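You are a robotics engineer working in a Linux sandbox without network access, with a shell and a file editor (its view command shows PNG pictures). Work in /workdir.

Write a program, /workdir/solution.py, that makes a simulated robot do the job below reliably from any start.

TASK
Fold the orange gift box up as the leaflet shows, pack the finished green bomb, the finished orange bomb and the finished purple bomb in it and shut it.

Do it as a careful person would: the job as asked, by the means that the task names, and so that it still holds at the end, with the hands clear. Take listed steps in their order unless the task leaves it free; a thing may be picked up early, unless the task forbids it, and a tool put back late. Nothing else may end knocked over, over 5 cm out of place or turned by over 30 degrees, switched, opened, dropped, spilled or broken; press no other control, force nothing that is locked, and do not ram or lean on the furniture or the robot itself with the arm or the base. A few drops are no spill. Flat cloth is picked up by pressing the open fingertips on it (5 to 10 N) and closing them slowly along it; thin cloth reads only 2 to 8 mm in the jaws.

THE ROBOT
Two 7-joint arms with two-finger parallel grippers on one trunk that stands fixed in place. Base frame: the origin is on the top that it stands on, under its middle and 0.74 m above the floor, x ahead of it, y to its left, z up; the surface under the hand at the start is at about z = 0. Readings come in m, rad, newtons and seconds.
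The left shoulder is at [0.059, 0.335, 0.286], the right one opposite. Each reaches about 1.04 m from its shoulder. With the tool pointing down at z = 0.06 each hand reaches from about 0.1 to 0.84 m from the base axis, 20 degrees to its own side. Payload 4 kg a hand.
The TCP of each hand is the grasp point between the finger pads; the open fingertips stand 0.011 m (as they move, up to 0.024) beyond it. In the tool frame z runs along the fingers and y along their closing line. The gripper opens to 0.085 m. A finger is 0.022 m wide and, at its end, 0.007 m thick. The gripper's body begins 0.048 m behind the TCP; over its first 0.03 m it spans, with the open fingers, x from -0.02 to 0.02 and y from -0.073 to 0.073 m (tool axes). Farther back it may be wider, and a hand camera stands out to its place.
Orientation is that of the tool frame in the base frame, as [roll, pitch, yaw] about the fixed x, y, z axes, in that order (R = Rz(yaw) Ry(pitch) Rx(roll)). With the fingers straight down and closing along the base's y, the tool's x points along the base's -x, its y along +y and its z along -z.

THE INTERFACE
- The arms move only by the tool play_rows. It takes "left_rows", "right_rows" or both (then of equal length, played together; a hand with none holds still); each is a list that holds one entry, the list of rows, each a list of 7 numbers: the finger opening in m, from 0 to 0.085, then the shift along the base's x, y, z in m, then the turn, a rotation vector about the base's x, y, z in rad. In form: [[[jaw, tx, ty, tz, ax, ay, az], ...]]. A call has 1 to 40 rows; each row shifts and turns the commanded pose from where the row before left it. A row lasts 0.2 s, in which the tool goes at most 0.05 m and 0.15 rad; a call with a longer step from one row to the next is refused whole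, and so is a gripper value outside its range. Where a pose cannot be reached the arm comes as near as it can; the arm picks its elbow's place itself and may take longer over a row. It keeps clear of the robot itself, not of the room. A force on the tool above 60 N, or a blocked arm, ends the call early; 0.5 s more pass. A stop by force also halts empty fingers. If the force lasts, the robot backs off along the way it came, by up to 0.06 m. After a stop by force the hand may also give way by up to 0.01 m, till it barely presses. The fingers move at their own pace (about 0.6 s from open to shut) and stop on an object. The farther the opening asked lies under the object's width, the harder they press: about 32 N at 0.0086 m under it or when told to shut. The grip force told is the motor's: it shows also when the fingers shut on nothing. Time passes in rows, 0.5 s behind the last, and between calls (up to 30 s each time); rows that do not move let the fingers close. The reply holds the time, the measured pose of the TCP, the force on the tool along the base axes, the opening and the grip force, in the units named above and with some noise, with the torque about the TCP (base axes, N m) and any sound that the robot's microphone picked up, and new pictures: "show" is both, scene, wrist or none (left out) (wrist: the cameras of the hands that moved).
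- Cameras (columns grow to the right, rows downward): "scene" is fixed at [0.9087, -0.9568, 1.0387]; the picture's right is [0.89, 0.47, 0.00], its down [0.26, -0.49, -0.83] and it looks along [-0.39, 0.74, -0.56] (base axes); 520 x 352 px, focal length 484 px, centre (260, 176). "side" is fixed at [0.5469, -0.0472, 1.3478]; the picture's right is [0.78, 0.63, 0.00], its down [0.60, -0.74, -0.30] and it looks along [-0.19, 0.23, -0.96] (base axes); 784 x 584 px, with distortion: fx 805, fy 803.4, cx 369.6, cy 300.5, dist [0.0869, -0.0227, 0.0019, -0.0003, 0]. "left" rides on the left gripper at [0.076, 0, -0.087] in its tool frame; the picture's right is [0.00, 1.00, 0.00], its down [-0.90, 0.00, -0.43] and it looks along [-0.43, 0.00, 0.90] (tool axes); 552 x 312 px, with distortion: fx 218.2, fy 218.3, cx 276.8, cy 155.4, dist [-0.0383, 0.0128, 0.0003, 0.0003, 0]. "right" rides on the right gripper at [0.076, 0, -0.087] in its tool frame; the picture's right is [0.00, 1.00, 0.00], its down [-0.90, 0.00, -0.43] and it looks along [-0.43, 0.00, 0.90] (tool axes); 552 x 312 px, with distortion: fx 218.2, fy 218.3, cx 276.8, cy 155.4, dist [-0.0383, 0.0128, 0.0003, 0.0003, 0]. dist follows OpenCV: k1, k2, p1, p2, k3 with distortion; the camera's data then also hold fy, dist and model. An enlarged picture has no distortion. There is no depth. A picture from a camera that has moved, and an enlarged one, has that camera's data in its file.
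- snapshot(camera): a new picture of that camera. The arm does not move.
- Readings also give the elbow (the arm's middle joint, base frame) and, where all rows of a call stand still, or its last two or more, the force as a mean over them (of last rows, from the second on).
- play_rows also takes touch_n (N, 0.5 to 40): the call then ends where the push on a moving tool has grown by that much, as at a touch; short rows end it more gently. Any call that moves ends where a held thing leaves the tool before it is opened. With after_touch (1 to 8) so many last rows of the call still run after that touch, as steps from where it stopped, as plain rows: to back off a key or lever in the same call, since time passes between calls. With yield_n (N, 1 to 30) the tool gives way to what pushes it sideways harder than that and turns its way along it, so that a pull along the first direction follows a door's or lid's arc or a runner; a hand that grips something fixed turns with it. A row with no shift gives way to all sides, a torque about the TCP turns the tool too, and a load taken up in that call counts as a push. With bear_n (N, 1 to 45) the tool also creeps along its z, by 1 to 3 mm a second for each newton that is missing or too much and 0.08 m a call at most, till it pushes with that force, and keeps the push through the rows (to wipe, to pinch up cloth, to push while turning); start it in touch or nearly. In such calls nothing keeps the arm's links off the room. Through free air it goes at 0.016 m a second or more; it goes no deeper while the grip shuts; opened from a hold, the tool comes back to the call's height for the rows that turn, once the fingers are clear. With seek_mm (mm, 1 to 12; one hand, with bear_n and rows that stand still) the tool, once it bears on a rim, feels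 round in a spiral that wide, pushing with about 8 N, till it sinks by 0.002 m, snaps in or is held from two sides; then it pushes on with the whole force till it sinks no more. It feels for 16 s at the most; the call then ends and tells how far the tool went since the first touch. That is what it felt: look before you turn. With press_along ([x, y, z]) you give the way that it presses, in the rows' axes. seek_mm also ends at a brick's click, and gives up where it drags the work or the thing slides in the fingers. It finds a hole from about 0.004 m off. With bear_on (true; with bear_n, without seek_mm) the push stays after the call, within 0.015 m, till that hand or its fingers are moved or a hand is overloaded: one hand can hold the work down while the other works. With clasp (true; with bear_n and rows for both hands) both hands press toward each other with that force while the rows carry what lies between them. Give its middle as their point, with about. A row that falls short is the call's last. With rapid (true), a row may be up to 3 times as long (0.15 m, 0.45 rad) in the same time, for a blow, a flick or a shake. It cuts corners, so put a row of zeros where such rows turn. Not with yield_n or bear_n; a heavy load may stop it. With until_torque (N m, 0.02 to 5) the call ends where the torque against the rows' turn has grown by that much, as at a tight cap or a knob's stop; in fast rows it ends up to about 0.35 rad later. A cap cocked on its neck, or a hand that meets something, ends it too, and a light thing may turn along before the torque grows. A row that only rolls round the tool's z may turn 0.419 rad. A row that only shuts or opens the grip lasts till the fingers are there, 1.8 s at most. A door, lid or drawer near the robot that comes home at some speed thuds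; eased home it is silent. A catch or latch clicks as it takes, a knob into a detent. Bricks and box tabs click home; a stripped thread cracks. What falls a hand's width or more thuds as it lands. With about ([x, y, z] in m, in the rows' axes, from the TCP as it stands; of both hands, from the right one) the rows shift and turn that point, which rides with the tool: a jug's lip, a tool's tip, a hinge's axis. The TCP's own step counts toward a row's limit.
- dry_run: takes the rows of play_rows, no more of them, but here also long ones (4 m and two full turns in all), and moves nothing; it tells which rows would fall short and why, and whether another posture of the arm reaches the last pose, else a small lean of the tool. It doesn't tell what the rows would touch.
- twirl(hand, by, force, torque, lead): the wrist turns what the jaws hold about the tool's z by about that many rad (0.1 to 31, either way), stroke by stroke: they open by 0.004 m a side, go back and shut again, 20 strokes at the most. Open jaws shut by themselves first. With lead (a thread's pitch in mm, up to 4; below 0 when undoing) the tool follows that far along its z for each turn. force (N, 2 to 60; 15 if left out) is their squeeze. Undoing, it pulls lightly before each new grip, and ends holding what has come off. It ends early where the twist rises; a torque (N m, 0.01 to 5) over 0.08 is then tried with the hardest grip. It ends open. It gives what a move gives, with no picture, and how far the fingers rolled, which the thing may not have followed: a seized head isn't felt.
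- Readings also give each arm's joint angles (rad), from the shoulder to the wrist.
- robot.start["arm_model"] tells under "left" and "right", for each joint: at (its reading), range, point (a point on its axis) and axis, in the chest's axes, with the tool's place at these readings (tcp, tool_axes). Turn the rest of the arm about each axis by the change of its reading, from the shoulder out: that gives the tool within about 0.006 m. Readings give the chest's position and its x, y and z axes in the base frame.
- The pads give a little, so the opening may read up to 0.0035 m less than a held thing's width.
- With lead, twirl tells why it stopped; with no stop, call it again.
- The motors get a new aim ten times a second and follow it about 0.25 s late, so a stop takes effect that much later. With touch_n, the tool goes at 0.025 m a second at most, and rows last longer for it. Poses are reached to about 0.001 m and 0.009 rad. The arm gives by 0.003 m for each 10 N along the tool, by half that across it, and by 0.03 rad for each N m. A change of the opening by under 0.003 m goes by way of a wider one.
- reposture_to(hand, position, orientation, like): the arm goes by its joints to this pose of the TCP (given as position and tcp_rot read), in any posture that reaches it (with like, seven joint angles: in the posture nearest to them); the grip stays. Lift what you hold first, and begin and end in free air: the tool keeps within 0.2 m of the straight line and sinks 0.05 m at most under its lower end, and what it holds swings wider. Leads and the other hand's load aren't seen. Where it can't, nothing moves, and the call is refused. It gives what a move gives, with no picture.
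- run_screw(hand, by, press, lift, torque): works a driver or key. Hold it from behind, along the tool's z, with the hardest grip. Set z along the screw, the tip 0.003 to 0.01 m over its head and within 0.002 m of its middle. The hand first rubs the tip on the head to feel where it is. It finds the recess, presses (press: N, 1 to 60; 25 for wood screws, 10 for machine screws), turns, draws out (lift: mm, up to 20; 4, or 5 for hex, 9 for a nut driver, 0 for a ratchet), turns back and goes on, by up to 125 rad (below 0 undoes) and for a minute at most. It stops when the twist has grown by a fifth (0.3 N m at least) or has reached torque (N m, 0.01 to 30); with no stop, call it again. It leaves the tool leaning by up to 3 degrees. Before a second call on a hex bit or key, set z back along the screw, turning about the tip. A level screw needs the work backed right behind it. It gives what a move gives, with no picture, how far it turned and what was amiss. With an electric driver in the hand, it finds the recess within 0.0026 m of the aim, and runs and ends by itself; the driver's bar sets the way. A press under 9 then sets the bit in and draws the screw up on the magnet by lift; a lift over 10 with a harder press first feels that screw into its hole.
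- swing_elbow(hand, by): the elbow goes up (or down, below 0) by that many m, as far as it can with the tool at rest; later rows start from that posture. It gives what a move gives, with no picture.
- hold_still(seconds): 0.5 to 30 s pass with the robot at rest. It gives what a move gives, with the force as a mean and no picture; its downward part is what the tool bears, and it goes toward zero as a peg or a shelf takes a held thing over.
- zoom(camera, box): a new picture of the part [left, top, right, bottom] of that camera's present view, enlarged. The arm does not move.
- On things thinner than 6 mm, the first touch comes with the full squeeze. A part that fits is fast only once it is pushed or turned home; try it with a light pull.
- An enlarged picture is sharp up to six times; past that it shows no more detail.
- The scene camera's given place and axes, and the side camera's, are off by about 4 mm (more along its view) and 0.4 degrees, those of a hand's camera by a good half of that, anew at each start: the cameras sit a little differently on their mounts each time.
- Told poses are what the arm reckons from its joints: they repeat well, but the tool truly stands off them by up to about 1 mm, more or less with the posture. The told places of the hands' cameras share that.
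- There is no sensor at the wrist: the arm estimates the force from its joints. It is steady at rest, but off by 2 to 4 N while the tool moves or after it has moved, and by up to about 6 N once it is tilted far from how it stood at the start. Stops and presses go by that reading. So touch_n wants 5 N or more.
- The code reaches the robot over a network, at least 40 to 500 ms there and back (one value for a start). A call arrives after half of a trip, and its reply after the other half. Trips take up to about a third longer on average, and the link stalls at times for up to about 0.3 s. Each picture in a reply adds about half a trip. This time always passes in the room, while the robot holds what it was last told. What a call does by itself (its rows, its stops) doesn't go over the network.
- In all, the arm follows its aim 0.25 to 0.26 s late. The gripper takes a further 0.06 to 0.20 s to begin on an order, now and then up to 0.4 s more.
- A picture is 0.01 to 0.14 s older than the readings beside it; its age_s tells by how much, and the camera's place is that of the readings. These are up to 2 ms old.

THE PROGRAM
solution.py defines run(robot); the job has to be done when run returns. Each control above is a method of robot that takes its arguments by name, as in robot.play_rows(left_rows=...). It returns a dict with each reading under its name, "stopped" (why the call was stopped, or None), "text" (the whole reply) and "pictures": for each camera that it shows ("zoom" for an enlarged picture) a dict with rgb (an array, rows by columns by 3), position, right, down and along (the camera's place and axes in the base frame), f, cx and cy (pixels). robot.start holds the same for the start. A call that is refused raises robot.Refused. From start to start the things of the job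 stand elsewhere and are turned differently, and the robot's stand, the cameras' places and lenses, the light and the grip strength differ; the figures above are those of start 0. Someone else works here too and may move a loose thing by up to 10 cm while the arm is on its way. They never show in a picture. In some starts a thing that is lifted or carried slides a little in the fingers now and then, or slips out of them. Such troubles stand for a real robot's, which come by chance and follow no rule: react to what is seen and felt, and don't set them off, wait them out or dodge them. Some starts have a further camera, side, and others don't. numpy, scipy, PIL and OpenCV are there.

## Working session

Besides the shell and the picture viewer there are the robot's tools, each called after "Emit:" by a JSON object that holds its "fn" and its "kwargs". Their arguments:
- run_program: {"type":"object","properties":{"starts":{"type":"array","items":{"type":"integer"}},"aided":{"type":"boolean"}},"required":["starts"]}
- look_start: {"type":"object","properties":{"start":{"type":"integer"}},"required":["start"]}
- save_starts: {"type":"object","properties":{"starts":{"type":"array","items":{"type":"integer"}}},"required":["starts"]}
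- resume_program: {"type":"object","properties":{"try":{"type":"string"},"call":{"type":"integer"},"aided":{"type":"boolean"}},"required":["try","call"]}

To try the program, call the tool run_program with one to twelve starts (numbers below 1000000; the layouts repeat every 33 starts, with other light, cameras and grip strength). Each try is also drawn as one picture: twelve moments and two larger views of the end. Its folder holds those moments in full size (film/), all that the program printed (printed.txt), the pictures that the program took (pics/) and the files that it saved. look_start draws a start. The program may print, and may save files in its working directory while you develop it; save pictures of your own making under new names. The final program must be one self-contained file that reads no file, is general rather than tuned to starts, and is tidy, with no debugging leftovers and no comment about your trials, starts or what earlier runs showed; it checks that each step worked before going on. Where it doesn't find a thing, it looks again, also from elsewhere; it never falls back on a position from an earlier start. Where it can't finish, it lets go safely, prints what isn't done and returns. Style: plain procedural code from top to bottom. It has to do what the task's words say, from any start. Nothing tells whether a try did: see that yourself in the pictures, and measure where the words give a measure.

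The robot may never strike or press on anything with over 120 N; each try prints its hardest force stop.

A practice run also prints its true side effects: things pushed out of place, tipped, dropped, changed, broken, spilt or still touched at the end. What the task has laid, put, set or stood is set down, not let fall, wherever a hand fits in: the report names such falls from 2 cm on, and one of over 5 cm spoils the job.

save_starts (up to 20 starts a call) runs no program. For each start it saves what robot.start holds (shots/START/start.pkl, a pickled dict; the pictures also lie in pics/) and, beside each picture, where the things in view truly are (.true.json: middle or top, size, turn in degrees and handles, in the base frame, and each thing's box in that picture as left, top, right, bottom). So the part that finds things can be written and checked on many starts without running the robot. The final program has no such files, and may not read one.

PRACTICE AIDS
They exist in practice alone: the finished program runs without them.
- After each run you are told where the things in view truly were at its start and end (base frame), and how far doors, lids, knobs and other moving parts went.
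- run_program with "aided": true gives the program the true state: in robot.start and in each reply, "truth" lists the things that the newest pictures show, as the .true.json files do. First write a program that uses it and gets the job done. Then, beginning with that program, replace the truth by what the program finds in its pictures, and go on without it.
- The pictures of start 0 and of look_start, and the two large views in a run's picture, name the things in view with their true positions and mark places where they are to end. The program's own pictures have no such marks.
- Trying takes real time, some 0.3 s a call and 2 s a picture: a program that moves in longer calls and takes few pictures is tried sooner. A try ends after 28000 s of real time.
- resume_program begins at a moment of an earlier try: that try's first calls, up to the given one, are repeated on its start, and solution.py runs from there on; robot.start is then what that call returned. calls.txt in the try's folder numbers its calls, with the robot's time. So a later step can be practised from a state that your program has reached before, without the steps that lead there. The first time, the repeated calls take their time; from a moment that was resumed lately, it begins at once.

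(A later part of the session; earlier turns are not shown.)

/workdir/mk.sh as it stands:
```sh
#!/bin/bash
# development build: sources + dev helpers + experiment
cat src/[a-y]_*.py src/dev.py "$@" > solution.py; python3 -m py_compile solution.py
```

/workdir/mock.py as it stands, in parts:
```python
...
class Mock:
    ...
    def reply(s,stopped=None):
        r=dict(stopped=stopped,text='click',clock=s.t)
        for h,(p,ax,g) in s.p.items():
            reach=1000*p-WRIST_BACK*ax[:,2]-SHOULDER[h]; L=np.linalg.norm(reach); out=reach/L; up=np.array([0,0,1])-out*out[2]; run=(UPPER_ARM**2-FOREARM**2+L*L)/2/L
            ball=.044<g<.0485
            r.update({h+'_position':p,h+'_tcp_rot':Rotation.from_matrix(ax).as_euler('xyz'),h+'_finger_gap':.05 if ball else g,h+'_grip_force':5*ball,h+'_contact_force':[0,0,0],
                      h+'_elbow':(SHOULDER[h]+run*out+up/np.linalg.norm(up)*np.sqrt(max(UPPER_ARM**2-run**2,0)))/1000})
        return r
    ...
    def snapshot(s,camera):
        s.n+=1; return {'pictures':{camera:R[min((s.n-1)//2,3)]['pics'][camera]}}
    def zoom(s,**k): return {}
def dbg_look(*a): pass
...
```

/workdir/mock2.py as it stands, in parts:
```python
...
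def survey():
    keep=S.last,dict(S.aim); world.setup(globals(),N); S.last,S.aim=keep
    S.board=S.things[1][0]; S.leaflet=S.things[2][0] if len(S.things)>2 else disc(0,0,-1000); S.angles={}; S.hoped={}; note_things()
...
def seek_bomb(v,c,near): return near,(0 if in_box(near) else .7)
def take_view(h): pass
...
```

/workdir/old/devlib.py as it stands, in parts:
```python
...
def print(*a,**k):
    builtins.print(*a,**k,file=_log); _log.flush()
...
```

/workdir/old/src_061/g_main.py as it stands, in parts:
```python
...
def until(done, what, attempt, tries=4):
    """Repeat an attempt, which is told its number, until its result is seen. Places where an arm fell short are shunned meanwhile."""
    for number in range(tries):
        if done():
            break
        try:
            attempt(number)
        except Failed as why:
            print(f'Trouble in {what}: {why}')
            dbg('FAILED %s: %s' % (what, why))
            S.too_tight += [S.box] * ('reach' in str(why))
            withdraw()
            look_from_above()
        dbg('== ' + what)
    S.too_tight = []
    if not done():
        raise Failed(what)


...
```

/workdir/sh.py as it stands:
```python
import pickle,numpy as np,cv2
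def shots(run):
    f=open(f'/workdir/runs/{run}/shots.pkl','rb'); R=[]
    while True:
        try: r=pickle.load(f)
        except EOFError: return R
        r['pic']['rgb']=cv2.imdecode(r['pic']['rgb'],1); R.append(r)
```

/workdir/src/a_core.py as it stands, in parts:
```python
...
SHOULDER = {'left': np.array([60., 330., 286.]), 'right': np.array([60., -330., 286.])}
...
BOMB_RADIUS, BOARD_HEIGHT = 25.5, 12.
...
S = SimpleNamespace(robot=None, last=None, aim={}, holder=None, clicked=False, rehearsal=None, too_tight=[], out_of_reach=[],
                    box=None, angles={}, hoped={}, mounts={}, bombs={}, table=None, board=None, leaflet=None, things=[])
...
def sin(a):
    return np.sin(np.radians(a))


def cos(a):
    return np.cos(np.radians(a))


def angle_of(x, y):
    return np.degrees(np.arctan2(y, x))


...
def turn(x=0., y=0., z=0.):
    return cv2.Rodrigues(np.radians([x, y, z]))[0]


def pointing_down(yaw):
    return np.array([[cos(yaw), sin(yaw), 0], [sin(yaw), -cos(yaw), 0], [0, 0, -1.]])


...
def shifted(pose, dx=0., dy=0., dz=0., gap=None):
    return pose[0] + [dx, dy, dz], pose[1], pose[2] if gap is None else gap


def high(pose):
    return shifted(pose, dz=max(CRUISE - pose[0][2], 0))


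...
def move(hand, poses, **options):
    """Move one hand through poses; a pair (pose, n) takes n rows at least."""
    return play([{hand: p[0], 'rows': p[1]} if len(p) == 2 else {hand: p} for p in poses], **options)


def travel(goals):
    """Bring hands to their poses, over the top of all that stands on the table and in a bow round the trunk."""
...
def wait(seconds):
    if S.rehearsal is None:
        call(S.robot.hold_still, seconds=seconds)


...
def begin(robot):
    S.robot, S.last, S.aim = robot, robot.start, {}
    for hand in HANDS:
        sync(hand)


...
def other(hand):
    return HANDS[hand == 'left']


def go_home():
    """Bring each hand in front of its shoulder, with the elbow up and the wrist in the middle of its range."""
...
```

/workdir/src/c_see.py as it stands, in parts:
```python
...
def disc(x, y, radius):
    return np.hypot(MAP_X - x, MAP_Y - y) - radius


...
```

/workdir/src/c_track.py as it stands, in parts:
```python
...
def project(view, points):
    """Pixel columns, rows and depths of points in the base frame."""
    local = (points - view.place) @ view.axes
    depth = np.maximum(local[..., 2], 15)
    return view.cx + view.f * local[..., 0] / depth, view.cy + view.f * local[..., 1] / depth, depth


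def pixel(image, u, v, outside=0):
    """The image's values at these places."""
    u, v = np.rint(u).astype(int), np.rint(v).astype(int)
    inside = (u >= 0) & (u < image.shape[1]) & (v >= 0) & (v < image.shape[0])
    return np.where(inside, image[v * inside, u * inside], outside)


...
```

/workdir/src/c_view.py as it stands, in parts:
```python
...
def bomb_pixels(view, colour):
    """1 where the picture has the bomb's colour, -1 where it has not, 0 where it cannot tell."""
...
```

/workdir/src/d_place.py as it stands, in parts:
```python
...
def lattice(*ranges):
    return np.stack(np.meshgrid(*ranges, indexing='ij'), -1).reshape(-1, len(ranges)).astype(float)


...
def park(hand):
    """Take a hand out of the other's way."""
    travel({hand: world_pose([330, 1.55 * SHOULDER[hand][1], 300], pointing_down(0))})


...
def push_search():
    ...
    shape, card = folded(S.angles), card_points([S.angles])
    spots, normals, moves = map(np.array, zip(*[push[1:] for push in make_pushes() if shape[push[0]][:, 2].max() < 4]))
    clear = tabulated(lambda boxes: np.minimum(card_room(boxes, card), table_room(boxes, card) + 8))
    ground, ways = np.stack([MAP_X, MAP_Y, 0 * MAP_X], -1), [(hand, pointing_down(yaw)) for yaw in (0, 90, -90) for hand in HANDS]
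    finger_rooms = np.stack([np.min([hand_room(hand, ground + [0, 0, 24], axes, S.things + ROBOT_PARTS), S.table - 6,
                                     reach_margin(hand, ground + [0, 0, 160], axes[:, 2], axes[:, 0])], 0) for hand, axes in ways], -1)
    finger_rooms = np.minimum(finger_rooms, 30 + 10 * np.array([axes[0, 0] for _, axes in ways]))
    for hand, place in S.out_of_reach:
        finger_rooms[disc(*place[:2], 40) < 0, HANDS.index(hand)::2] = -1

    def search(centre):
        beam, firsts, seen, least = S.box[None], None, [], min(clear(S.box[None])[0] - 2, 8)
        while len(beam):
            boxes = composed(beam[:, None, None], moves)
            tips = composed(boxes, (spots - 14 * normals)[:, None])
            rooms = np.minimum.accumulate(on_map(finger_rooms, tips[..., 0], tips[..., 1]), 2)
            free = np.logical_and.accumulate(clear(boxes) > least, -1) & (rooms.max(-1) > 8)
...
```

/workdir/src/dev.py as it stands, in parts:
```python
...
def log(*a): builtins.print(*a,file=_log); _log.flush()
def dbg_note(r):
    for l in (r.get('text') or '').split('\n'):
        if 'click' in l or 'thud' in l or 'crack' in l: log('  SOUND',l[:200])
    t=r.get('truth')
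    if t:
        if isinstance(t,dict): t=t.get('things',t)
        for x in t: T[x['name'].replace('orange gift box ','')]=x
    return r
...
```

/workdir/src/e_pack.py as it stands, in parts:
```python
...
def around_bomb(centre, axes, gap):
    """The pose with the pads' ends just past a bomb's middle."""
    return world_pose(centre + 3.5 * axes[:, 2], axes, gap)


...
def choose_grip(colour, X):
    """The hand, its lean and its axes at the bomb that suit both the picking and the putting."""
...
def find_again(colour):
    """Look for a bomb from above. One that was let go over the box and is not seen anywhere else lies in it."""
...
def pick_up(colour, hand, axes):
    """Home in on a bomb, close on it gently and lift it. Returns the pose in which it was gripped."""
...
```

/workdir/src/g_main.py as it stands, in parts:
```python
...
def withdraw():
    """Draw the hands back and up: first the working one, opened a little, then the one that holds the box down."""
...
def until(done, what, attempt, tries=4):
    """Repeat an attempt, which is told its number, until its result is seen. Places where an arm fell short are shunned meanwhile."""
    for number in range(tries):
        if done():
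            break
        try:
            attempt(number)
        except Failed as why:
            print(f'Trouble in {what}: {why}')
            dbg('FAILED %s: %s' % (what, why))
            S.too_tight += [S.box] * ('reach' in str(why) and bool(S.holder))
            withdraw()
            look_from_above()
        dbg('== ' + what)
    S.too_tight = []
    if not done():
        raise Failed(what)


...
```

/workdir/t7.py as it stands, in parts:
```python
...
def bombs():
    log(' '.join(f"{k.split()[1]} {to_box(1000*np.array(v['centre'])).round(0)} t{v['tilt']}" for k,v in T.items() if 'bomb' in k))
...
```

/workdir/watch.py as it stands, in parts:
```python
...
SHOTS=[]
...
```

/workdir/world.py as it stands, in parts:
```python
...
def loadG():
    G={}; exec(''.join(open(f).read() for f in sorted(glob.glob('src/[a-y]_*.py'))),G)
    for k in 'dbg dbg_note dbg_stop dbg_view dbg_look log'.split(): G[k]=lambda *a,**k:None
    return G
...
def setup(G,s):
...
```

```bash
cd /workdir; python3 - <<'E'
def sub(f,a,b,n=1):
    s=open(f).read(); assert s.count(a)>=1,(f,a); open(f,'w').write(s.replace(a,b) if n==0 else s.replace(a,b,n))
sub('src/g_main.py',"            S.too_tight += [S.box] * ('reach' in str(why) and bool(S.holder))\n","            S.too_tight += [S.box] * ('reach' in str(why))\n")
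sub('src/d_place.py',"disc(*place[:2], 40)","disc(*place[:2], 50)")
sub('mock.py',"    def zoom(s,**k)","    def swing_elbow(s,**k): return s.reply()\n    def zoom(s,**k)")
E
./mk.sh watch.py; (python3 mock2.py 14 25 28 29 30 > m2a.txt 2>&1 &) ; for s in 101 103 109 114 117 118 122 100; do grep -h "^room" runs/061_start$s/log.txt | awk '{printf "%s%s ", $2,$3}'; echo; done
cat > vb.py <<'E'
from sh import *; from world import *
G=loadG(); globals().update({k:v for k,v in G.items() if not k.startswith('__')})
np.set_printoptions(precision=1,suppress=True,linewidth=220)
G['dbg_snap']=lambda r:r; G['dbg_shot']=lambda *a:None
def view_of(r,layout):
    if getattr(S,'lay',None)!=layout: setup(G,layout); S.lay=layout; S.board=S.things[1][0]; S.leaflet=disc(0,0,-1000)
    S.last=r['last']; S.box=r['box']; S.angles=r['angles']; S.mounts=r['mounts']
    S.robot=SimpleNamespace(snapshot=lambda camera:{'pictures':{camera:r['pic']}})
    return take_view(r['hand'])
def bomb_top(views,colour,near,rim=0.27):
    tilts=np.r_[[[0,0]],lattice((62,85,110,135),range(0,360,10))]
    tops=np.c_[sin(tilts[:,0])*cos(tilts[:,1]),sin(tilts[:,0])*sin(tilts[:,1]),cos(tilts[:,0])]
    centres,spots,total=near+lattice(range(-8,9),range(-8,9),(0,3)),lattice(*[np.linspace(-1.25,1.25,26)]*2),0
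    for view in views:
        ray=(near-view.place)/np.linalg.norm(near-view.place)
        right=np.cross(view.axes[:,1],ray); right/=np.linalg.norm(right)
        across=spots@[right,np.cross(ray,right)]
        depth=1-(spots**2).sum(1,keepdims=True)
        expected=np.where(depth>0,np.clip(((across-np.sqrt(abs(depth))*ray)@tops.T+rim)/0.1,-1,1),-1)
        image=np.float32(bomb_pixels(view,colour))
        u,v,d=project(view,near)
        found=np.argwhere(image>0)[:,::-1]; found=found[np.hypot(*(found-[u,v]).T)<1.35*BOMB_RADIUS*view.f/d]
        if len(found)>20: cv2.fillConvexPoly(image,cv2.convexHull(np.int32(found)),1)
        total=total+pixel(image,*project(view,centres[:,None]+BOMB_RADIUS*across)[:2])@expected/314/len(views)
    i,j=np.unravel_index(total[:,1:].argmax(),total[:,1:].shape)
    return centres[i],tilts[j+1],total[:,1:].max()-total[:,0].max(),total.max()
if __name__=='__main__':
  for st in (100,101,103,109,114,117,118,122):
    R=shots(f'061_start{st}'); lay=st%33
    for i,r in enumerate(R):
        if r['angles'].get('tuck',0)<25 or not r['truth']: continue
        for c,P in r['truth']['bombs'].items():
            if c not in r['bombs']: continue
            tcp=1000*np.array(r['last'][r['hand']+'_position'])
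            if np.linalg.norm((tcp-P)[:2])<30 and 50<tcp[2]-P[2]<200:
                v=view_of(r,lay); near,fit=seek_bomb([v],c,P)
                if near is None: continue
                cen,t,gain,best=bomb_top([v],c,near)
                print(st,i,c[:3],'h%.0f'%(tcp[2]-P[2]),'TIP' if P[2]<30 else '   ',cen-P,t,'gain %.3f best %.2f'%(gain,best))
E
python3 vb.py
```

```text
-64,23 -25,27 -35,24 -28,25 4,24 -12,24 
-34,25 7,47 -84,24 8,26 -6,25 
-84,6 3,6 -1,4 3,27 -93,26 -60,24 10,25 -24,25 -7,25 -24,25 
-42,23 -17,31 -17,27 -24,25 3,27 
-110,21 -23,46 -35,25 -77,24 -8,14 -18,24 -28,25 3,24 -33,20 
-38,25 3,25 -27,25 -64,26 -64,24 10,24 1,24 -7,25 
-46,24 -9,27 -24,24 -32,24 -12,26 
-43,24 -9,26 -50,24 -9,25 -3,24 
100 98 gre h182     [ 1.  -1.  -0.5] [ 62. 320.] gain 0.031 best 2.06
100 99 gre h71     [ 1.  -1.  -0.5] [ 62. 340.] gain 0.025 best 2.10
100 108 gre h178 TIP [ 0.  -5.   0.5] [62. 90.] gain 0.124 best 2.05
100 109 gre h69 TIP [ 0.  -5.   0.5] [62. 80.] gain 0.052 best 2.04
100 116 gre h179 TIP [ 0.  -4.  -2.5] [62. 80.] gain 0.162 best 2.05
100 117 gre h69 TIP [ 0.  -5.  -2.5] [62. 80.] gain 0.083 best 2.03
100 124 gre h180 TIP [ 0.  -5.   0.5] [62. 90.] gain 0.143 best 2.04
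100 125 gre h70 TIP [-1.  -4.  -2.5] [62. 80.] gain 0.111 best 2.04
100 132 gre h180 TIP [ 0.  -4.   0.5] [62. 80.] gain 0.117 best 2.03
100 133 gre h70 TIP [-2.  -5.  -2.5] [62. 80.] gain 0.098 best 2.03
100 140 gre h180 TIP [ 1.  -5.   0.5] [62. 90.] gain 0.133 best 2.04
100 141 gre h71 TIP [ 1.  -5.   0.5] [62. 90.] gain 0.114 best 2.06
100 148 gre h179 TIP [ 0.  -5.   0.5] [62. 90.] gain 0.169 best 2.03
100 149 gre h69 TIP [ 0.  -5.   0.5] [62. 80.] gain 0.141 best 2.03
101 99 gre h181     [-2.  -1.  -0.5] [ 62. 350.] gain 0.025 best 2.06
101 100 gre h71     [-3.  -2.  -0.5] [85.  0.] gain 0.122 best 2.05
101 106 ora h181     [ 0.  -2.   2.5] [62.  0.] gain 0.008 best 2.05
101 107 ora h71     [ 2.  -2.   2.5] [62.  0.] gain 0.003 best 2.04
101 113 pur h182     [-1.  -1.   2.5] [ 62. 340.] gain 0.010 best 2.08
101 114 pur h72     [-2.  -1.  -0.5] [ 62. 340.] gain 0.050 best 2.09
103 92 gre h181     [-1.   0.  -0.5] [62. 10.] gain 0.044 best 2.08
103 93 gre h70     [1.  1.  2.5] [62.  0.] gain 0.029 best 2.08
103 99 ora h182     [-2.   0.   2.5] [ 62. 190.] gain -0.085 best 2.04
103 100 ora h72     [-3.   0.   2.5] [ 62. 180.] gain 0.008 best 1.99
103 106 pur h175     [1.  1.  2.5] [62. 10.] gain 0.042 best 2.07
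103 107 pur h65     [ 0.   1.  -0.5] [62.  0.] gain 0.042 best 2.09
109 112 gre h180     [ 0.  -1.  -0.5] [ 85. 300.] gain 0.159 best 2.06
109 113 gre h70     [-1.  -1.  -0.5] [ 85. 300.] gain 0.033 best 1.95
109 119 ora h181     [ 1.  -1.   2.5] [ 62. 300.] gain -0.027 best 2.06
109 120 ora h71     [ 2.  -4.   2.5] [ 62. 300.] gain 0.006 best 2.06
109 126 pur h182     [ 0.  -1.  -0.5] [ 62. 330.] gain 0.019 best 2.08
109 127 pur h71     [-1.  -1.  -0.5] [ 85. 320.] gain 0.052 best 2.06
114 96 gre h180     [-1.   0.  -0.5] [ 62. 320.] gain -0.012 best 2.07
114 97 gre h70     [ 0.  -1.  -0.5] [ 62. 350.] gain 0.018 best 2.11
114 103 ora h180     [ 0.  -1.  -0.5] [ 62. 350.] gain -0.035 best 2.07
114 104 ora h71     [ 3.  -1.   2.5] [ 62. 320.] gain 0.013 best 2.04
114 110 pur h180     [ 1.  -2.   2.5] [ 62. 330.] gain -0.002 best 2.08
114 111 pur h69     [ 1.  -2.  -0.5] [ 62. 310.] gain 0.001 best 2.08
117 136 gre h181     [ 1.   1.  -0.5] [62. 50.] gain -0.013 best 2.10
117 137 gre h70     [ 1.   1.  -0.5] [62. 20.] gain 0.020 best 2.09
117 143 ora h179     [3.  2.  2.5] [62. 70.] gain -0.051 best 2.07
117 144 ora h70     [4.  5.  2.5] [62. 50.] gain 0.020 best 2.03
117 150 pur h181     [ 1.   1.  -0.5] [62. 90.] gain 0.031 best 2.09
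117 151 pur h71     [ 1.   1.  -0.5] [ 62. 110.] gain 0.031 best 2.12
118 111 gre h176     [ 0.   0.  -0.5] [ 62. 320.] gain 0.082 best 2.04
118 112 gre h65     [-1.   0.  -0.5] [ 85. 320.] gain 0.098 best 2.06
118 118 ora h181     [ 1.  -2.   2.5] [ 62. 290.] gain -0.006 best 2.07
118 119 ora h70     [ 1.  -3.   2.5] [ 62. 290.] gain 0.016 best 2.05
118 125 pur h181     [0.  0.  2.5] [ 62. 330.] gain 0.011 best 2.05
118 126 pur h70     [ 0.   0.  -0.5] [ 62. 340.] gain 0.023 best 2.07
122 104 gre h181     [ 0.   0.  -0.5] [85.  0.] gain 0.221 best 2.07
122 105 gre h70     [ 1.   0.  -0.5] [85.  0.] gain 0.101 best 2.09
122 111 ora h182     [2.  1.  2.5] [ 62. 340.] gain 0.038 best 2.06
122 112 ora h71     [2.  0.  2.5] [ 62. 350.] gain 0.026 best 2.08
122 118 pur h183     [ 0.   0.  -0.5] [ 85. 350.] gain 0.236 best 2.06
122 119 pur h72     [1.  1.  2.5] [ 85. 350.] gain 0.120 best 2.06
```

```bash
cd /workdir; cat > exa.py <<'E'
def run(robot):
    begin(robot); go_home(); survey()
    for n,colour in enumerate(('green','orange','purple')):
        try:
            c=S.bombs[colour]; hand,fwd,axes=choose_grip(colour,0); park(other(hand))
            def zoomed(tag):
                t=T[f'finished {colour} bomb']; log(tag,colour,{k:v for k,v in t.items() if k not in('name','box')})
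                P=np.array(t['centre']); s=S.robot.snapshot(camera=hand)['pictures'][hand]; d=P-s['position']; z=d@s['along']; u=s['cx']+s['f']*(d@s['right'])/z; v=s['cy']+s['f']*(d@s['down'])/z; a=s['f']*.07/z
                try: dbg_note(S.robot.zoom(camera=hand,box=[int(max(u-a,0)),int(max(v-a*.565,0)),int(min(u+a,552)),int(min(v+a*.565,312))]))
                except Exception as e: log('zoom',e)
            def ring(tag):
                c=S.bombs[colour]; out=angle_of(*(c-SHOULDER[hand])[:2])
                for yaw in (-110,0,110):
                    ax=pointing_down(out+yaw); move(hand,[high(S.aim[hand]),(np.r_[c[:2],290]+110*ax[:,0],ax,85)],roughly=True); take_view(hand); log('RING',tag,colour,len(SHOTS)-1)
                    if yaw==0: zoomed(tag)
            travel({hand:around_bomb(c+[0,0,245],axes,72)})
            if n==0: ring('up')
            g=pick_up(colour,hand,axes)
            tilt=turn(*(axes[:,1]*(25,-30,40)[n]))@axes
            move(hand,[(S.aim[hand][0],tilt,g[2])]); move(hand,[(shifted(S.aim[hand],gap=60),4)]); wait(3); withdraw()
            find_again(colour); ring('fell')
        except Failed as why:
            log('FAILED',why); withdraw()
E
./mk.sh watch.py exa.py; cat m2a.txt
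```

```text
(no output)
```

Emit:
{"fn": "run_program", "kwargs": {"starts": [101,103,106,109,114,122], "aided": true}}

```text
start 101: the program ran to its end; ended at 299 s after 158 calls; force stops 0; side effects: gift purple on the floor; gift purple was dropped, not set down; gift green was dropped, not set down; gift orange was dropped, not set down; finished orange bomb was let fall 12 cm into its place; picture: runs/062_start101/film.png
truly, at the start (base frame, m): orange gift box middle [0.229, -0.287, 0.001], turned 95.0 degrees; finished green bomb middle [0.176, 0.159, 0.038], turned -68.0 degrees; orange gift box inside top [0.225, -0.287, 0.003], turned 95.0 degrees; finished orange bomb middle [0.264, 0.177, 0.038], turned -90.0 degrees; finished purple bomb middle [0.352, 0.196, 0.038], turned -73.0 degrees; gift board middle [0.264, 0.177, 0.006], turned -78.0 degrees; orange gift box left front ear middle [0.323, -0.406, 0.001], turned to -0.0 degrees (shut 90.0, open 0.0); orange gift box right inner wall middle [0.212, -0.073, 0.001], turned to -0.0 degrees (shut 90.0, open 0.0); orange gift box front wall middle [0.314, -0.28, 0.001], turned to 0.0 degrees (shut 90.0, open 0.0); orange gift box right front ear middle [0.302, -0.154, 0.001], turned to -0.0 degrees (shut 90.0, open 0.0); orange gift box right wall top middle [0.214, -0.109, 0.001], turned to -0.0 degrees (shut 90.0, open 0.0); orange gift box left outer wall middle [0.24, -0.428, 0.001], turned to -0.0 degrees (shut 90.0, open 0.0); orange gift box left wall top middle [0.243, -0.465, 0.001], turned to -0.0 degrees (shut 90.0, open 0.0); orange gift box right outer wall middle [0.217, -0.146, 0.001], turned to -0.0 degrees (shut 90.0, open 0.0); orange gift box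 left inner wall middle [0.246, -0.501, 0.001], turned to -0.0 degrees (shut 90.0, open 0.0)
truly, at the end (base frame, m): orange gift box middle [0.229, -0.287, 0.001], turned 95.0 degrees; finished green bomb middle [0.141, 0.004, 0.024], turned -158.0 degrees; orange gift box inside top [0.225, -0.287, 0.003], turned 95.0 degrees; finished orange bomb middle [0.275, 0.18, 0.035], turned -68.0 degrees; finished purple bomb middle [0.417, 0.163, -0.714], turned -83.0 degrees; orange gift box front wall middle [0.314, -0.28, 0.001], turned to 0.0 degrees (shut 90.0, open 0.0); orange gift box left front ear middle [0.323, -0.406, 0.001], turned to -0.0 degrees (shut 90.0, open 0.0); orange gift box left outer wall middle [0.24, -0.428, 0.001], turned to -0.0 degrees (shut 90.0, open 0.0); gift board middle [0.264, 0.177, 0.006], turned -78.0 degrees; orange gift box left wall top middle [0.243, -0.465, 0.001], turned to -0.0 degrees (shut 90.0, open 0.0); orange gift box right front ear middle [0.302, -0.154, 0.001], turned to -0.0 degrees (shut 90.0, open 0.0); orange gift box left inner wall middle [0.246, -0.501, 0.001], turned to -0.0 degrees (shut 90.0, open 0.0); orange gift box back wall middle [0.143, -0.294, 0.001], turned to -0.0 degrees (shut 90.0, open 0.0); orange gift box left back ear middle [0.155, -0.42, 0.001], turned to 0.0 degrees (shut 90.0, open 0.0); orange gift box right outer wall middle [0.217, -0.146, 0.001], turned to -0.0 degrees (shut 90.0, open 0.0); orange gift box right wall top middle [0.214, -0.109, 0.001], turned to -0.0 degrees (shut 90.0, open 0.0)
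truly, parts that move: orange gift box left front ear turns from 90 (shut) to 0 (open) degrees: -0 at the start, -0 to -0 on the way, -0 at the end; orange gift box right inner wall turns from 90 (shut) to 0 (open) degrees: -0 at the start, -0 to -0 on the way, -0 at the end; orange gift box front wall turns from 90 (shut) to 0 (open) degrees: 0 at the start, 0 to 0 on the way, 0 at the end; orange gift box right front ear turns from 90 (shut) to 0 (open) degrees: -0 at the start, -0 to -0 on the way, -0 at the end; orange gift box right wall top turns from 90 (shut) to 0 (open) degrees: -0 at the start, -0 to -0 on the way, -0 at the end; orange gift box left outer wall turns from 90 (shut) to 0 (open) degrees: -0 at the start, -0 to -0 on the way, -0 at the end; orange gift box left wall top turns from 90 (shut) to 0 (open) degrees: -0 at the start, -0 to -0 on the way, -0 at the end; orange gift box right outer wall turns from 90 (shut) to 0 (open) degrees: -0 at the start, -0 to -0 on the way, -0 at the end

start 103: the program ran to its end; ended at 295 s after 139 calls; force stops 0; side effects: gift green on the floor; gift green was dropped, not set down; gift orange was dropped, not set down; gift purple was dropped, not set down; finished orange bomb was let fall 12 cm into its place; finished purple bomb was let fall 11 cm into its place; picture: runs/062_start103/film.png
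truly, at the start (base frame, m): orange gift box middle [0.291, -0.233, 0.001], turned 76.0 degrees; finished green bomb middle [0.239, 0.179, 0.038], turned -45.0 degrees; orange gift box inside top [0.287, -0.232, 0.003], turned 76.0 degrees; finished orange bomb middle [0.313, 0.231, 0.038], turned -67.0 degrees; finished purple bomb middle [0.386, 0.282, 0.038], turned -50.0 degrees; orange gift box front wall middle [0.373, -0.254, 0.001], turned to 0.0 degrees (shut 90.0, open 0.0); orange gift box right front ear middle [0.403, -0.13, 0.001], turned to -0.0 degrees (shut 90.0, open 0.0); orange gift box left front ear middle [0.341, -0.376, 0.001], turned to -0.0 degrees (shut 90.0, open 0.0); orange gift box right outer wall middle [0.325, -0.096, 0.001], turned to -0.0 degrees (shut 90.0, open 0.0); gift board middle [0.313, 0.231, 0.006], turned -55.0 degrees; orange gift box right wall top middle [0.334, -0.06, 0.001], turned to -0.0 degrees (shut 90.0, open 0.0); orange gift box right inner wall middle [0.343, -0.025, 0.001], turned to -0.0 degrees (shut 90.0, open 0.0); orange gift box left outer wall middle [0.256, -0.37, 0.001], turned to -0.0 degrees (shut 90.0, open 0.0); orange gift box back wall middle [0.208, -0.212, 0.001], turned to -0.0 degrees (shut 90.0, open 0.0); orange gift box right back ear middle [0.24, -0.09, 0.001], turned to 0.0 degrees (shut 90.0, open 0.0); orange gift box left wall top middle [0.247, -0.406, 0.001], turned to -0.0 degrees (shut 90.0, open 0.0)
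truly, at the end (base frame, m): orange gift box middle [0.291, -0.233, 0.001], turned 76.0 degrees; finished green bomb middle [1.305, 0.446, -0.716], turned 179.0 degrees; orange gift box inside top [0.287, -0.232, 0.003], turned 76.0 degrees; finished orange bomb middle [0.301, 0.283, 0.035], turned 154.0 degrees; finished purple bomb middle [0.376, 0.234, 0.04], turned -37.0 degrees; orange gift box left front ear middle [0.341, -0.376, 0.001], turned to -0.0 degrees (shut 90.0, open 0.0); orange gift box front wall middle [0.373, -0.254, 0.001], turned to 0.0 degrees (shut 90.0, open 0.0); orange gift box left outer wall middle [0.256, -0.37, 0.001], turned to -0.0 degrees (shut 90.0, open 0.0); orange gift box left wall top middle [0.247, -0.406, 0.001], turned to -0.0 degrees (shut 90.0, open 0.0); orange gift box left inner wall middle [0.238, -0.441, 0.001], turned to -0.0 degrees (shut 90.0, open 0.0); orange gift box right front ear middle [0.403, -0.13, 0.001], turned to -0.0 degrees (shut 90.0, open 0.0); orange gift box left back ear middle [0.178, -0.336, 0.001], turned to 0.0 degrees (shut 90.0, open 0.0); orange gift box back wall middle [0.208, -0.212, 0.001], turned to -0.0 degrees (shut 90.0, open 0.0); orange gift box right outer wall middle [0.325, -0.096, 0.001], turned to -0.0 degrees (shut 90.0, open 0.0); orange gift box right wall top middle [0.334, -0.06, 0.001], turned to -0.0 degrees (shut 90.0, open 0.0); orange gift box right back ear middle [0.24, -0.09, 0.001], turned to 0.0 degrees (shut 90.0, open 0.0)
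truly, parts that move: orange gift box front wall turns from 90 (shut) to 0 (open) degrees: 0 at the start, 0 to 0 on the way, 0 at the end; orange gift box right front ear turns from 90 (shut) to 0 (open) degrees: -0 at the start, -0 to -0 on the way, -0 at the end; orange gift box left front ear turns from 90 (shut) to 0 (open) degrees: -0 at the start, -0 to -0 on the way, -0 at the end; orange gift box right outer wall turns from 90 (shut) to 0 (open) degrees: -0 at the start, -0 to -0 on the way, -0 at the end; orange gift box right wall top turns from 90 (shut) to 0 (open) degrees: -0 at the start, -0 to -0 on the way, -0 at the end; orange gift box right inner wall turns from 90 (shut) to 0 (open) degrees: -0 at the start, -0 to -0 on the way, -0 at the end; orange gift box left outer wall turns from 90 (shut) to 0 (open) degrees: -0 at the start, -0 to -0 on the way, -0 at the end; orange gift box back wall turns from 90 (shut) to 0 (open) degrees: -0 at the start, -0 to -0 on the way, -0 at the end

start 106: the program ran to its end; ended at 306 s after 162 calls; force stops 0; side effects: gift purple was dropped, not set down; gift green was dropped, not set down; finished green bomb was let fall 11 cm into its place; finished purple bomb was let fall 12 cm into its place; picture: runs/062_start106/film.png
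truly, at the start (base frame, m): orange gift box middle [0.344, -0.185, 0.001], turned 91.0 degrees; finished green bomb middle [0.198, 0.213, 0.038], turned -178.0 degrees; orange gift box inside top [0.34, -0.185, 0.003], turned 91.0 degrees; finished orange bomb middle [0.185, 0.124, 0.038], turned 160.0 degrees; finished purple bomb middle [0.173, 0.035, 0.038], turned 177.0 degrees; orange gift box right inner wall middle [0.341, 0.029, 0.001], turned to -0.0 degrees (shut 90.0, open 0.0); orange gift box left front ear middle [0.429, -0.311, 0.001], turned to -0.0 degrees (shut 90.0, open 0.0); orange gift box right wall top middle [0.341, -0.007, 0.001], turned to -0.0 degrees (shut 90.0, open 0.0); orange gift box front wall middle [0.429, -0.184, 0.001], turned to 0.0 degrees (shut 90.0, open 0.0); orange gift box right front ear middle [0.426, -0.057, 0.001], turned to -0.0 degrees (shut 90.0, open 0.0); orange gift box right outer wall middle [0.342, -0.044, 0.001], turned to -0.0 degrees (shut 90.0, open 0.0); orange gift box left outer wall middle [0.346, -0.327, 0.001], turned to -0.0 degrees (shut 90.0, open 0.0); orange gift box left wall top middle [0.346, -0.364, 0.001], turned to -0.0 degrees (shut 90.0, open 0.0); orange gift box left inner wall middle [0.347, -0.4, 0.001], turned to -0.0 degrees (shut 90.0, open 0.0); orange gift box left back ear middle [0.262, -0.313, 0.001], turned to 0.0 degrees (shut 90.0, open 0.0); orange gift box right back ear middle [0.258, -0.06, 0.001], turned to 0.0 degrees (shut 90.0, open 0.0)
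truly, at the end (base frame, m): orange gift box middle [0.344, -0.185, 0.001], turned 91.0 degrees; finished green bomb middle [0.236, 0.242, 0.035], turned 104.0 degrees; orange gift box inside top [0.34, -0.185, 0.003], turned 91.0 degrees; finished orange bomb middle [-0.024, 0.086, 0.023], turned -142.0 degrees; finished purple bomb middle [0.184, -0.052, 0.026], turned -167.0 degrees; orange gift box left outer wall middle [0.346, -0.327, 0.001], turned to -0.0 degrees (shut 90.0, open 0.0); orange gift box left wall top middle [0.346, -0.364, 0.001], turned to 0.0 degrees (shut 90.0, open 0.0); orange gift box left front ear middle [0.429, -0.311, 0.001], turned to 0.0 degrees (shut 90.0, open 0.0); orange gift box left inner wall middle [0.347, -0.4, 0.001], turned to 0.0 degrees (shut 90.0, open 0.0); orange gift box left back ear middle [0.262, -0.313, 0.001], turned to 0.0 degrees (shut 90.0, open 0.0); orange gift box front wall middle [0.429, -0.184, 0.001], turned to 0.0 degrees (shut 90.0, open 0.0); orange gift box back wall middle [0.258, -0.187, 0.001], turned to -0.0 degrees (shut 90.0, open 0.0); orange gift box left lid wing middle [0.176, -0.31, 0.001], turned to 0.0 degrees (shut 90.0, open 0.0); orange gift box lid middle [0.174, -0.188, 0.001], turned to 0.0 degrees (shut 90.0, open 0.0); orange gift box right front ear middle [0.426, -0.057, 0.001], turned to -0.0 degrees (shut 90.0, open 0.0); gift board middle [0.185, 0.124, 0.006], turned 172.0 degrees
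truly, parts that move: orange gift box right inner wall turns from 90 (shut) to 0 (open) degrees: -0 at the start, -0 to -0 on the way, -0 at the end; orange gift box left front ear turns from 90 (shut) to 0 (open) degrees: -0 at the start, -0 to -0 on the way, 0 at the end; orange gift box right wall top turns from 90 (shut) to 0 (open) degrees: -0 at the start, -0 to -0 on the way, -0 at the end; orange gift box front wall turns from 90 (shut) to 0 (open) degrees: 0 at the start, 0 to 0 on the way, 0 at the end; orange gift box right front ear turns from 90 (shut) to 0 (open) degrees: -0 at the start, -0 to -0 on the way, -0 at the end; orange gift box right outer wall turns from 90 (shut) to 0 (open) degrees: -0 at the start, -0 to -0 on the way, 0 at the end; orange gift box left outer wall turns from 90 (shut) to 0 (open) degrees: -0 at the start, -0 to -0 on the way, -0 at the end; orange gift box left wall top turns from 90 (shut) to 0 (open) degrees: -0 at the start, -0 to -0 on the way, 0 at the end

start 109: the program ran to its end; ended at 180 s after 105 calls; force stops 0; side effects: gift purple was dropped, not set down; gift orange was dropped, not set down; finished orange bomb was let fall 11 cm into its place; finished purple bomb was let fall 13 cm into its place; picture: runs/062_start109/film.png
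truly, at the start (base frame, m): orange gift box middle [0.182, -0.135, 0.001], turned 119.0 degrees; finished green bomb middle [0.196, 0.302, 0.038], turned -166.0 degrees; orange gift box inside top [0.178, -0.137, 0.003], turned 119.0 degrees; finished orange bomb middle [0.202, 0.212, 0.038], turned 172.0 degrees; finished purple bomb middle [0.207, 0.122, 0.038], turned -171.0 degrees; orange gift box left front ear middle [0.317, -0.204, 0.001], turned to -0.0 degrees (shut 90.0, open 0.0); orange gift box front wall middle [0.256, -0.093, 0.001], turned to 0.0 degrees (shut 90.0, open 0.0); gift board middle [0.202, 0.212, 0.006], turned -176.0 degrees; orange gift box left outer wall middle [0.251, -0.258, 0.001], turned to -0.0 degrees (shut 90.0, open 0.0); orange gift box left wall top middle [0.269, -0.29, 0.001], turned to -0.0 degrees (shut 90.0, open 0.0); orange gift box left inner wall middle [0.287, -0.322, 0.001], turned to -0.0 degrees (shut 90.0, open 0.0); orange gift box right front ear middle [0.193, 0.017, 0.001], turned to -0.0 degrees (shut 90.0, open 0.0)
truly, at the end (base frame, m): orange gift box middle [0.182, -0.135, 0.001], turned 119.0 degrees; finished green bomb middle [0.197, 0.302, 0.038], turned -168.0 degrees; orange gift box inside top [0.178, -0.137, 0.003], turned 119.0 degrees; finished orange bomb middle [0.151, 0.275, 0.035], turned -132.0 degrees; finished purple bomb middle [0.29, -0.012, 0.023], turned 92.0 degrees; orange gift box left inner wall middle [0.287, -0.322, 0.001], turned to 0.0 degrees (shut 90.0, open 0.0); orange gift box left wall top middle [0.269, -0.29, 0.001], turned to 0.0 degrees (shut 90.0, open 0.0); orange gift box left front ear middle [0.317, -0.204, 0.001], turned to -0.0 degrees (shut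 90.0, open 0.0); orange gift box left outer wall middle [0.251, -0.258, 0.001], turned to -0.0 degrees (shut 90.0, open 0.0); gift board middle [0.202, 0.212, 0.006], turned -176.0 degrees; orange gift box left back ear middle [0.171, -0.286, 0.001], turned to 0.0 degrees (shut 90.0, open 0.0); orange gift box front wall middle [0.256, -0.093, 0.001], turned to -0.0 degrees (shut 90.0, open 0.0); orange gift box left lid wing middle [0.094, -0.324, 0.001], turned to -0.0 degrees (shut 90.0, open 0.0); orange gift box back wall middle [0.107, -0.176, 0.001], turned to 0.0 degrees (shut 90.0, open 0.0)
truly, parts that move: orange gift box left front ear turns from 90 (shut) to 0 (open) degrees: -0 at the start, -0 to -0 on the way, -0 at the end; orange gift box front wall turns from 90 (shut) to 0 (open) degrees: 0 at the start, 0 to 0 on the way, -0 at the end; orange gift box left outer wall turns from 90 (shut) to 0 (open) degrees: -0 at the start, -0 to -0 on the way, -0 at the end; orange gift box left wall top turns from 90 (shut) to 0 (open) degrees: -0 at the start, -0 to -0 on the way, 0 at the end; orange gift box left inner wall turns from 90 (shut) to 0 (open) degrees: -0 at the start, -0 to -0 on the way, 0 at the end; orange gift box right front ear turns from 90 (shut) to 0 (open) degrees: -0 at the start, -0 to -0 on the way, -0 at the end; orange gift box left back ear turns from 90 (shut) to 0 (open) degrees: 0 at the start, 0 to 0 on the way, 0 at the end; orange gift box left lid wing turns from 90 (shut) to 0 (open) degrees: 0 at the start, 0 to 0 on the way, -0 at the end

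start 114: the program ran to its end; ended at 271 s after 128 calls; force stops 0; side effects: gift green was dropped, not set down; finished green bomb was let fall 6 cm into its place; picture: runs/062_start114/film.png
truly, at the start (base frame, m): orange gift box middle [0.275, -0.306, 0.001], turned 68.0 degrees; finished green bomb middle [0.204, 0.135, 0.038], turned 81.0 degrees; orange gift box inside top [0.271, -0.304, 0.003], turned 68.0 degrees; finished orange bomb middle [0.119, 0.164, 0.038], turned 59.0 degrees; finished purple bomb middle [0.034, 0.193, 0.038], turned 76.0 degrees; orange gift box front wall middle [0.354, -0.338, 0.001], turned to 0.0 degrees (shut 90.0, open 0.0); orange gift box left front ear middle [0.304, -0.455, 0.001], turned to -0.0 degrees (shut 90.0, open 0.0); orange gift box right front ear middle [0.401, -0.22, 0.001], turned to -0.0 degrees (shut 90.0, open 0.0); orange gift box right inner wall middle [0.356, -0.107, 0.001], turned to -0.0 degrees (shut 90.0, open 0.0); orange gift box left outer wall middle [0.221, -0.437, 0.001], turned to -0.0 degrees (shut 90.0, open 0.0); orange gift box right wall top middle [0.343, -0.14, 0.001], turned to -0.0 degrees (shut 90.0, open 0.0); orange gift box left wall top middle [0.207, -0.471, 0.001], turned to -0.0 degrees (shut 90.0, open 0.0); orange gift box right outer wall middle [0.329, -0.175, 0.001], turned to -0.0 degrees (shut 90.0, open 0.0); orange gift box left inner wall middle [0.193, -0.504, 0.001], turned to -0.0 degrees (shut 90.0, open 0.0); orange gift box back wall middle [0.196, -0.273, 0.001], turned to -0.0 degrees (shut 90.0, open 0.0); orange gift box left back ear middle [0.149, -0.391, 0.001], turned to 0.0 degrees (shut 90.0, open 0.0)
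truly, at the end (base frame, m): orange gift box middle [0.275, -0.306, 0.001], turned 68.0 degrees; finished green bomb middle [0.106, 0.024, 0.025], turned -126.0 degrees; orange gift box inside top [0.271, -0.304, 0.003], turned 68.0 degrees; finished orange bomb middle [0.113, 0.074, 0.024], turned -88.0 degrees; finished purple bomb middle [-0.149, 0.192, 0.028], turned 46.0 degrees; orange gift box front wall middle [0.354, -0.338, 0.001], turned to 0.0 degrees (shut 90.0, open 0.0); orange gift box right front ear middle [0.401, -0.22, 0.001], turned to -0.0 degrees (shut 90.0, open 0.0); orange gift box left front ear middle [0.304, -0.455, 0.001], turned to -0.0 degrees (shut 90.0, open 0.0); orange gift box right outer wall middle [0.329, -0.175, 0.001], turned to -0.0 degrees (shut 90.0, open 0.0); orange gift box left outer wall middle [0.221, -0.437, 0.001], turned to -0.0 degrees (shut 90.0, open 0.0); orange gift box back wall middle [0.196, -0.273, 0.001], turned to -0.0 degrees (shut 90.0, open 0.0); orange gift box right wall top middle [0.343, -0.14, 0.001], turned to -0.0 degrees (shut 90.0, open 0.0); orange gift box right back ear middle [0.245, -0.156, 0.001], turned to 0.0 degrees (shut 90.0, open 0.0); orange gift box left wall top middle [0.207, -0.471, 0.001], turned to -0.0 degrees (shut 90.0, open 0.0); orange gift box right inner wall middle [0.356, -0.107, 0.001], turned to -0.0 degrees (shut 90.0, open 0.0); orange gift box left back ear middle [0.149, -0.391, 0.001], turned to 0.0 degrees (shut 90.0, open 0.0)
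truly, parts that move: orange gift box front wall turns from 90 (shut) to 0 (open) degrees: 0 at the start, 0 to 0 on the way, 0 at the end; orange gift box left front ear turns from 90 (shut) to 0 (open) degrees: -0 at the start, -0 to -0 on the way, -0 at the end; orange gift box right front ear turns from 90 (shut) to 0 (open) degrees: -0 at the start, -0 to -0 on the way, -0 at the end; orange gift box right inner wall turns from 90 (shut) to 0 (open) degrees: -0 at the start, -0 to -0 on the way, -0 at the end; orange gift box left outer wall turns from 90 (shut) to 0 (open) degrees: -0 at the start, -0 to -0 on the way, -0 at the end; orange gift box right wall top turns from 90 (shut) to 0 (open) degrees: -0 at the start, -0 to -0 on the way, -0 at the end; orange gift box left wall top turns from 90 (shut) to 0 (open) degrees: -0 at the start, -0 to -0 on the way, -0 at the end; orange gift box right outer wall turns from 90 (shut) to 0 (open) degrees: -0 at the start, -0 to -0 on the way, -0 at the end

start 122: the program ran to its end; ended at 262 s after 153 calls; force stops 0; side effects: gift orange on the floor; gift purple was dropped, not set down; finished purple bomb was let fall 12 cm into its place; picture: runs/062_start122/film.png
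truly, at the start (base frame, m): orange gift box middle [0.29, 0.143, 0.001], turned 70.0 degrees; finished green bomb middle [0.096, 0.574, 0.038], turned -93.0 degrees; orange gift box inside top [0.286, 0.145, 0.003], turned 70.0 degrees; finished orange bomb middle [0.184, 0.553, 0.038], turned -115.0 degrees; finished purple bomb middle [0.271, 0.532, 0.038], turned -98.0 degrees; orange gift box left front ear middle [0.326, -0.004, 0.001], turned to -0.0 degrees (shut 90.0, open 0.0); orange gift box front wall middle [0.37, 0.114, 0.001], turned to 0.0 degrees (shut 90.0, open 0.0); orange gift box left outer wall middle [0.242, 0.01, 0.001], turned to -0.0 degrees (shut 90.0, open 0.0); orange gift box left wall top middle [0.23, -0.025, 0.001], turned to -0.0 degrees (shut 90.0, open 0.0); orange gift box left inner wall middle [0.218, -0.059, 0.001], turned to -0.0 degrees (shut 90.0, open 0.0); orange gift box left back ear middle [0.168, 0.052, 0.001], turned to 0.0 degrees (shut 90.0, open 0.0); orange gift box right front ear middle [0.412, 0.234, 0.001], turned to -0.0 degrees (shut 90.0, open 0.0); orange gift box back wall middle [0.209, 0.172, 0.001], turned to -0.0 degrees (shut 90.0, open 0.0); gift board middle [0.184, 0.553, 0.006], turned -103.0 degrees; orange gift box right outer wall middle [0.338, 0.276, 0.001], turned to -0.0 degrees (shut 90.0, open 0.0); orange gift box left lid wing middle [0.089, 0.085, 0.001], turned to 0.0 degrees (shut 90.0, open 0.0)
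truly, at the end (base frame, m): orange gift box middle [0.29, 0.143, 0.001], turned 70.0 degrees; finished green bomb middle [0.244, 0.674, 0.024], turned 158.0 degrees; orange gift box inside top [0.286, 0.145, 0.003], turned 70.0 degrees; finished orange bomb middle [0.331, 0.911, -0.715], turned 25.0 degrees; finished purple bomb middle [0.252, 0.534, 0.036], turned -105.0 degrees; orange gift box right inner wall middle [0.362, 0.345, 0.001], turned to -0.0 degrees (shut 90.0, open 0.0); orange gift box right wall top middle [0.35, 0.311, 0.001], turned to -0.0 degrees (shut 90.0, open 0.0); orange gift box right outer wall middle [0.338, 0.276, 0.001], turned to -0.0 degrees (shut 90.0, open 0.0); orange gift box right front ear middle [0.412, 0.234, 0.001], turned to -0.0 degrees (shut 90.0, open 0.0); orange gift box right back ear middle [0.254, 0.291, 0.001], turned to 0.0 degrees (shut 90.0, open 0.0); orange gift box right lid wing middle [0.172, 0.316, 0.001], turned to 0.0 degrees (shut 90.0, open 0.0); orange gift box front wall middle [0.37, 0.114, 0.001], turned to 0.0 degrees (shut 90.0, open 0.0); orange gift box back wall middle [0.209, 0.172, 0.001], turned to -0.0 degrees (shut 90.0, open 0.0); orange gift box lid middle [0.13, 0.2, 0.001], turned to -0.0 degrees (shut 90.0, open 0.0); gift board middle [0.184, 0.553, 0.006], turned -103.0 degrees; orange gift box left inner wall middle [0.218, -0.059, 0.001], turned to -0.0 degrees (shut 90.0, open 0.0)
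truly, parts that move: orange gift box left front ear turns from 90 (shut) to 0 (open) degrees: -0 at the start, -0 to -0 on the way, -0 at the end; orange gift box front wall turns from 90 (shut) to 0 (open) degrees: 0 at the start, 0 to 0 on the way, 0 at the end; orange gift box left outer wall turns from 90 (shut) to 0 (open) degrees: -0 at the start, -0 to -0 on the way, -0 at the end; orange gift box left wall top turns from 90 (shut) to 0 (open) degrees: -0 at the start, -0 to -0 on the way, -0 at the end; orange gift box left inner wall turns from 90 (shut) to 0 (open) degrees: -0 at the start, -0 to -0 on the way, -0 at the end; orange gift box left back ear turns from 90 (shut) to 0 (open) degrees: 0 at the start, 0 to 0 on the way, 0 at the end; orange gift box right front ear turns from 90 (shut) to 0 (open) degrees: -0 at the start, -0 to -0 on the way, -0 at the end; orange gift box back wall turns from 90 (shut) to 0 (open) degrees: -0 at the start, -0 to -0 on the way, -0 at the end
```

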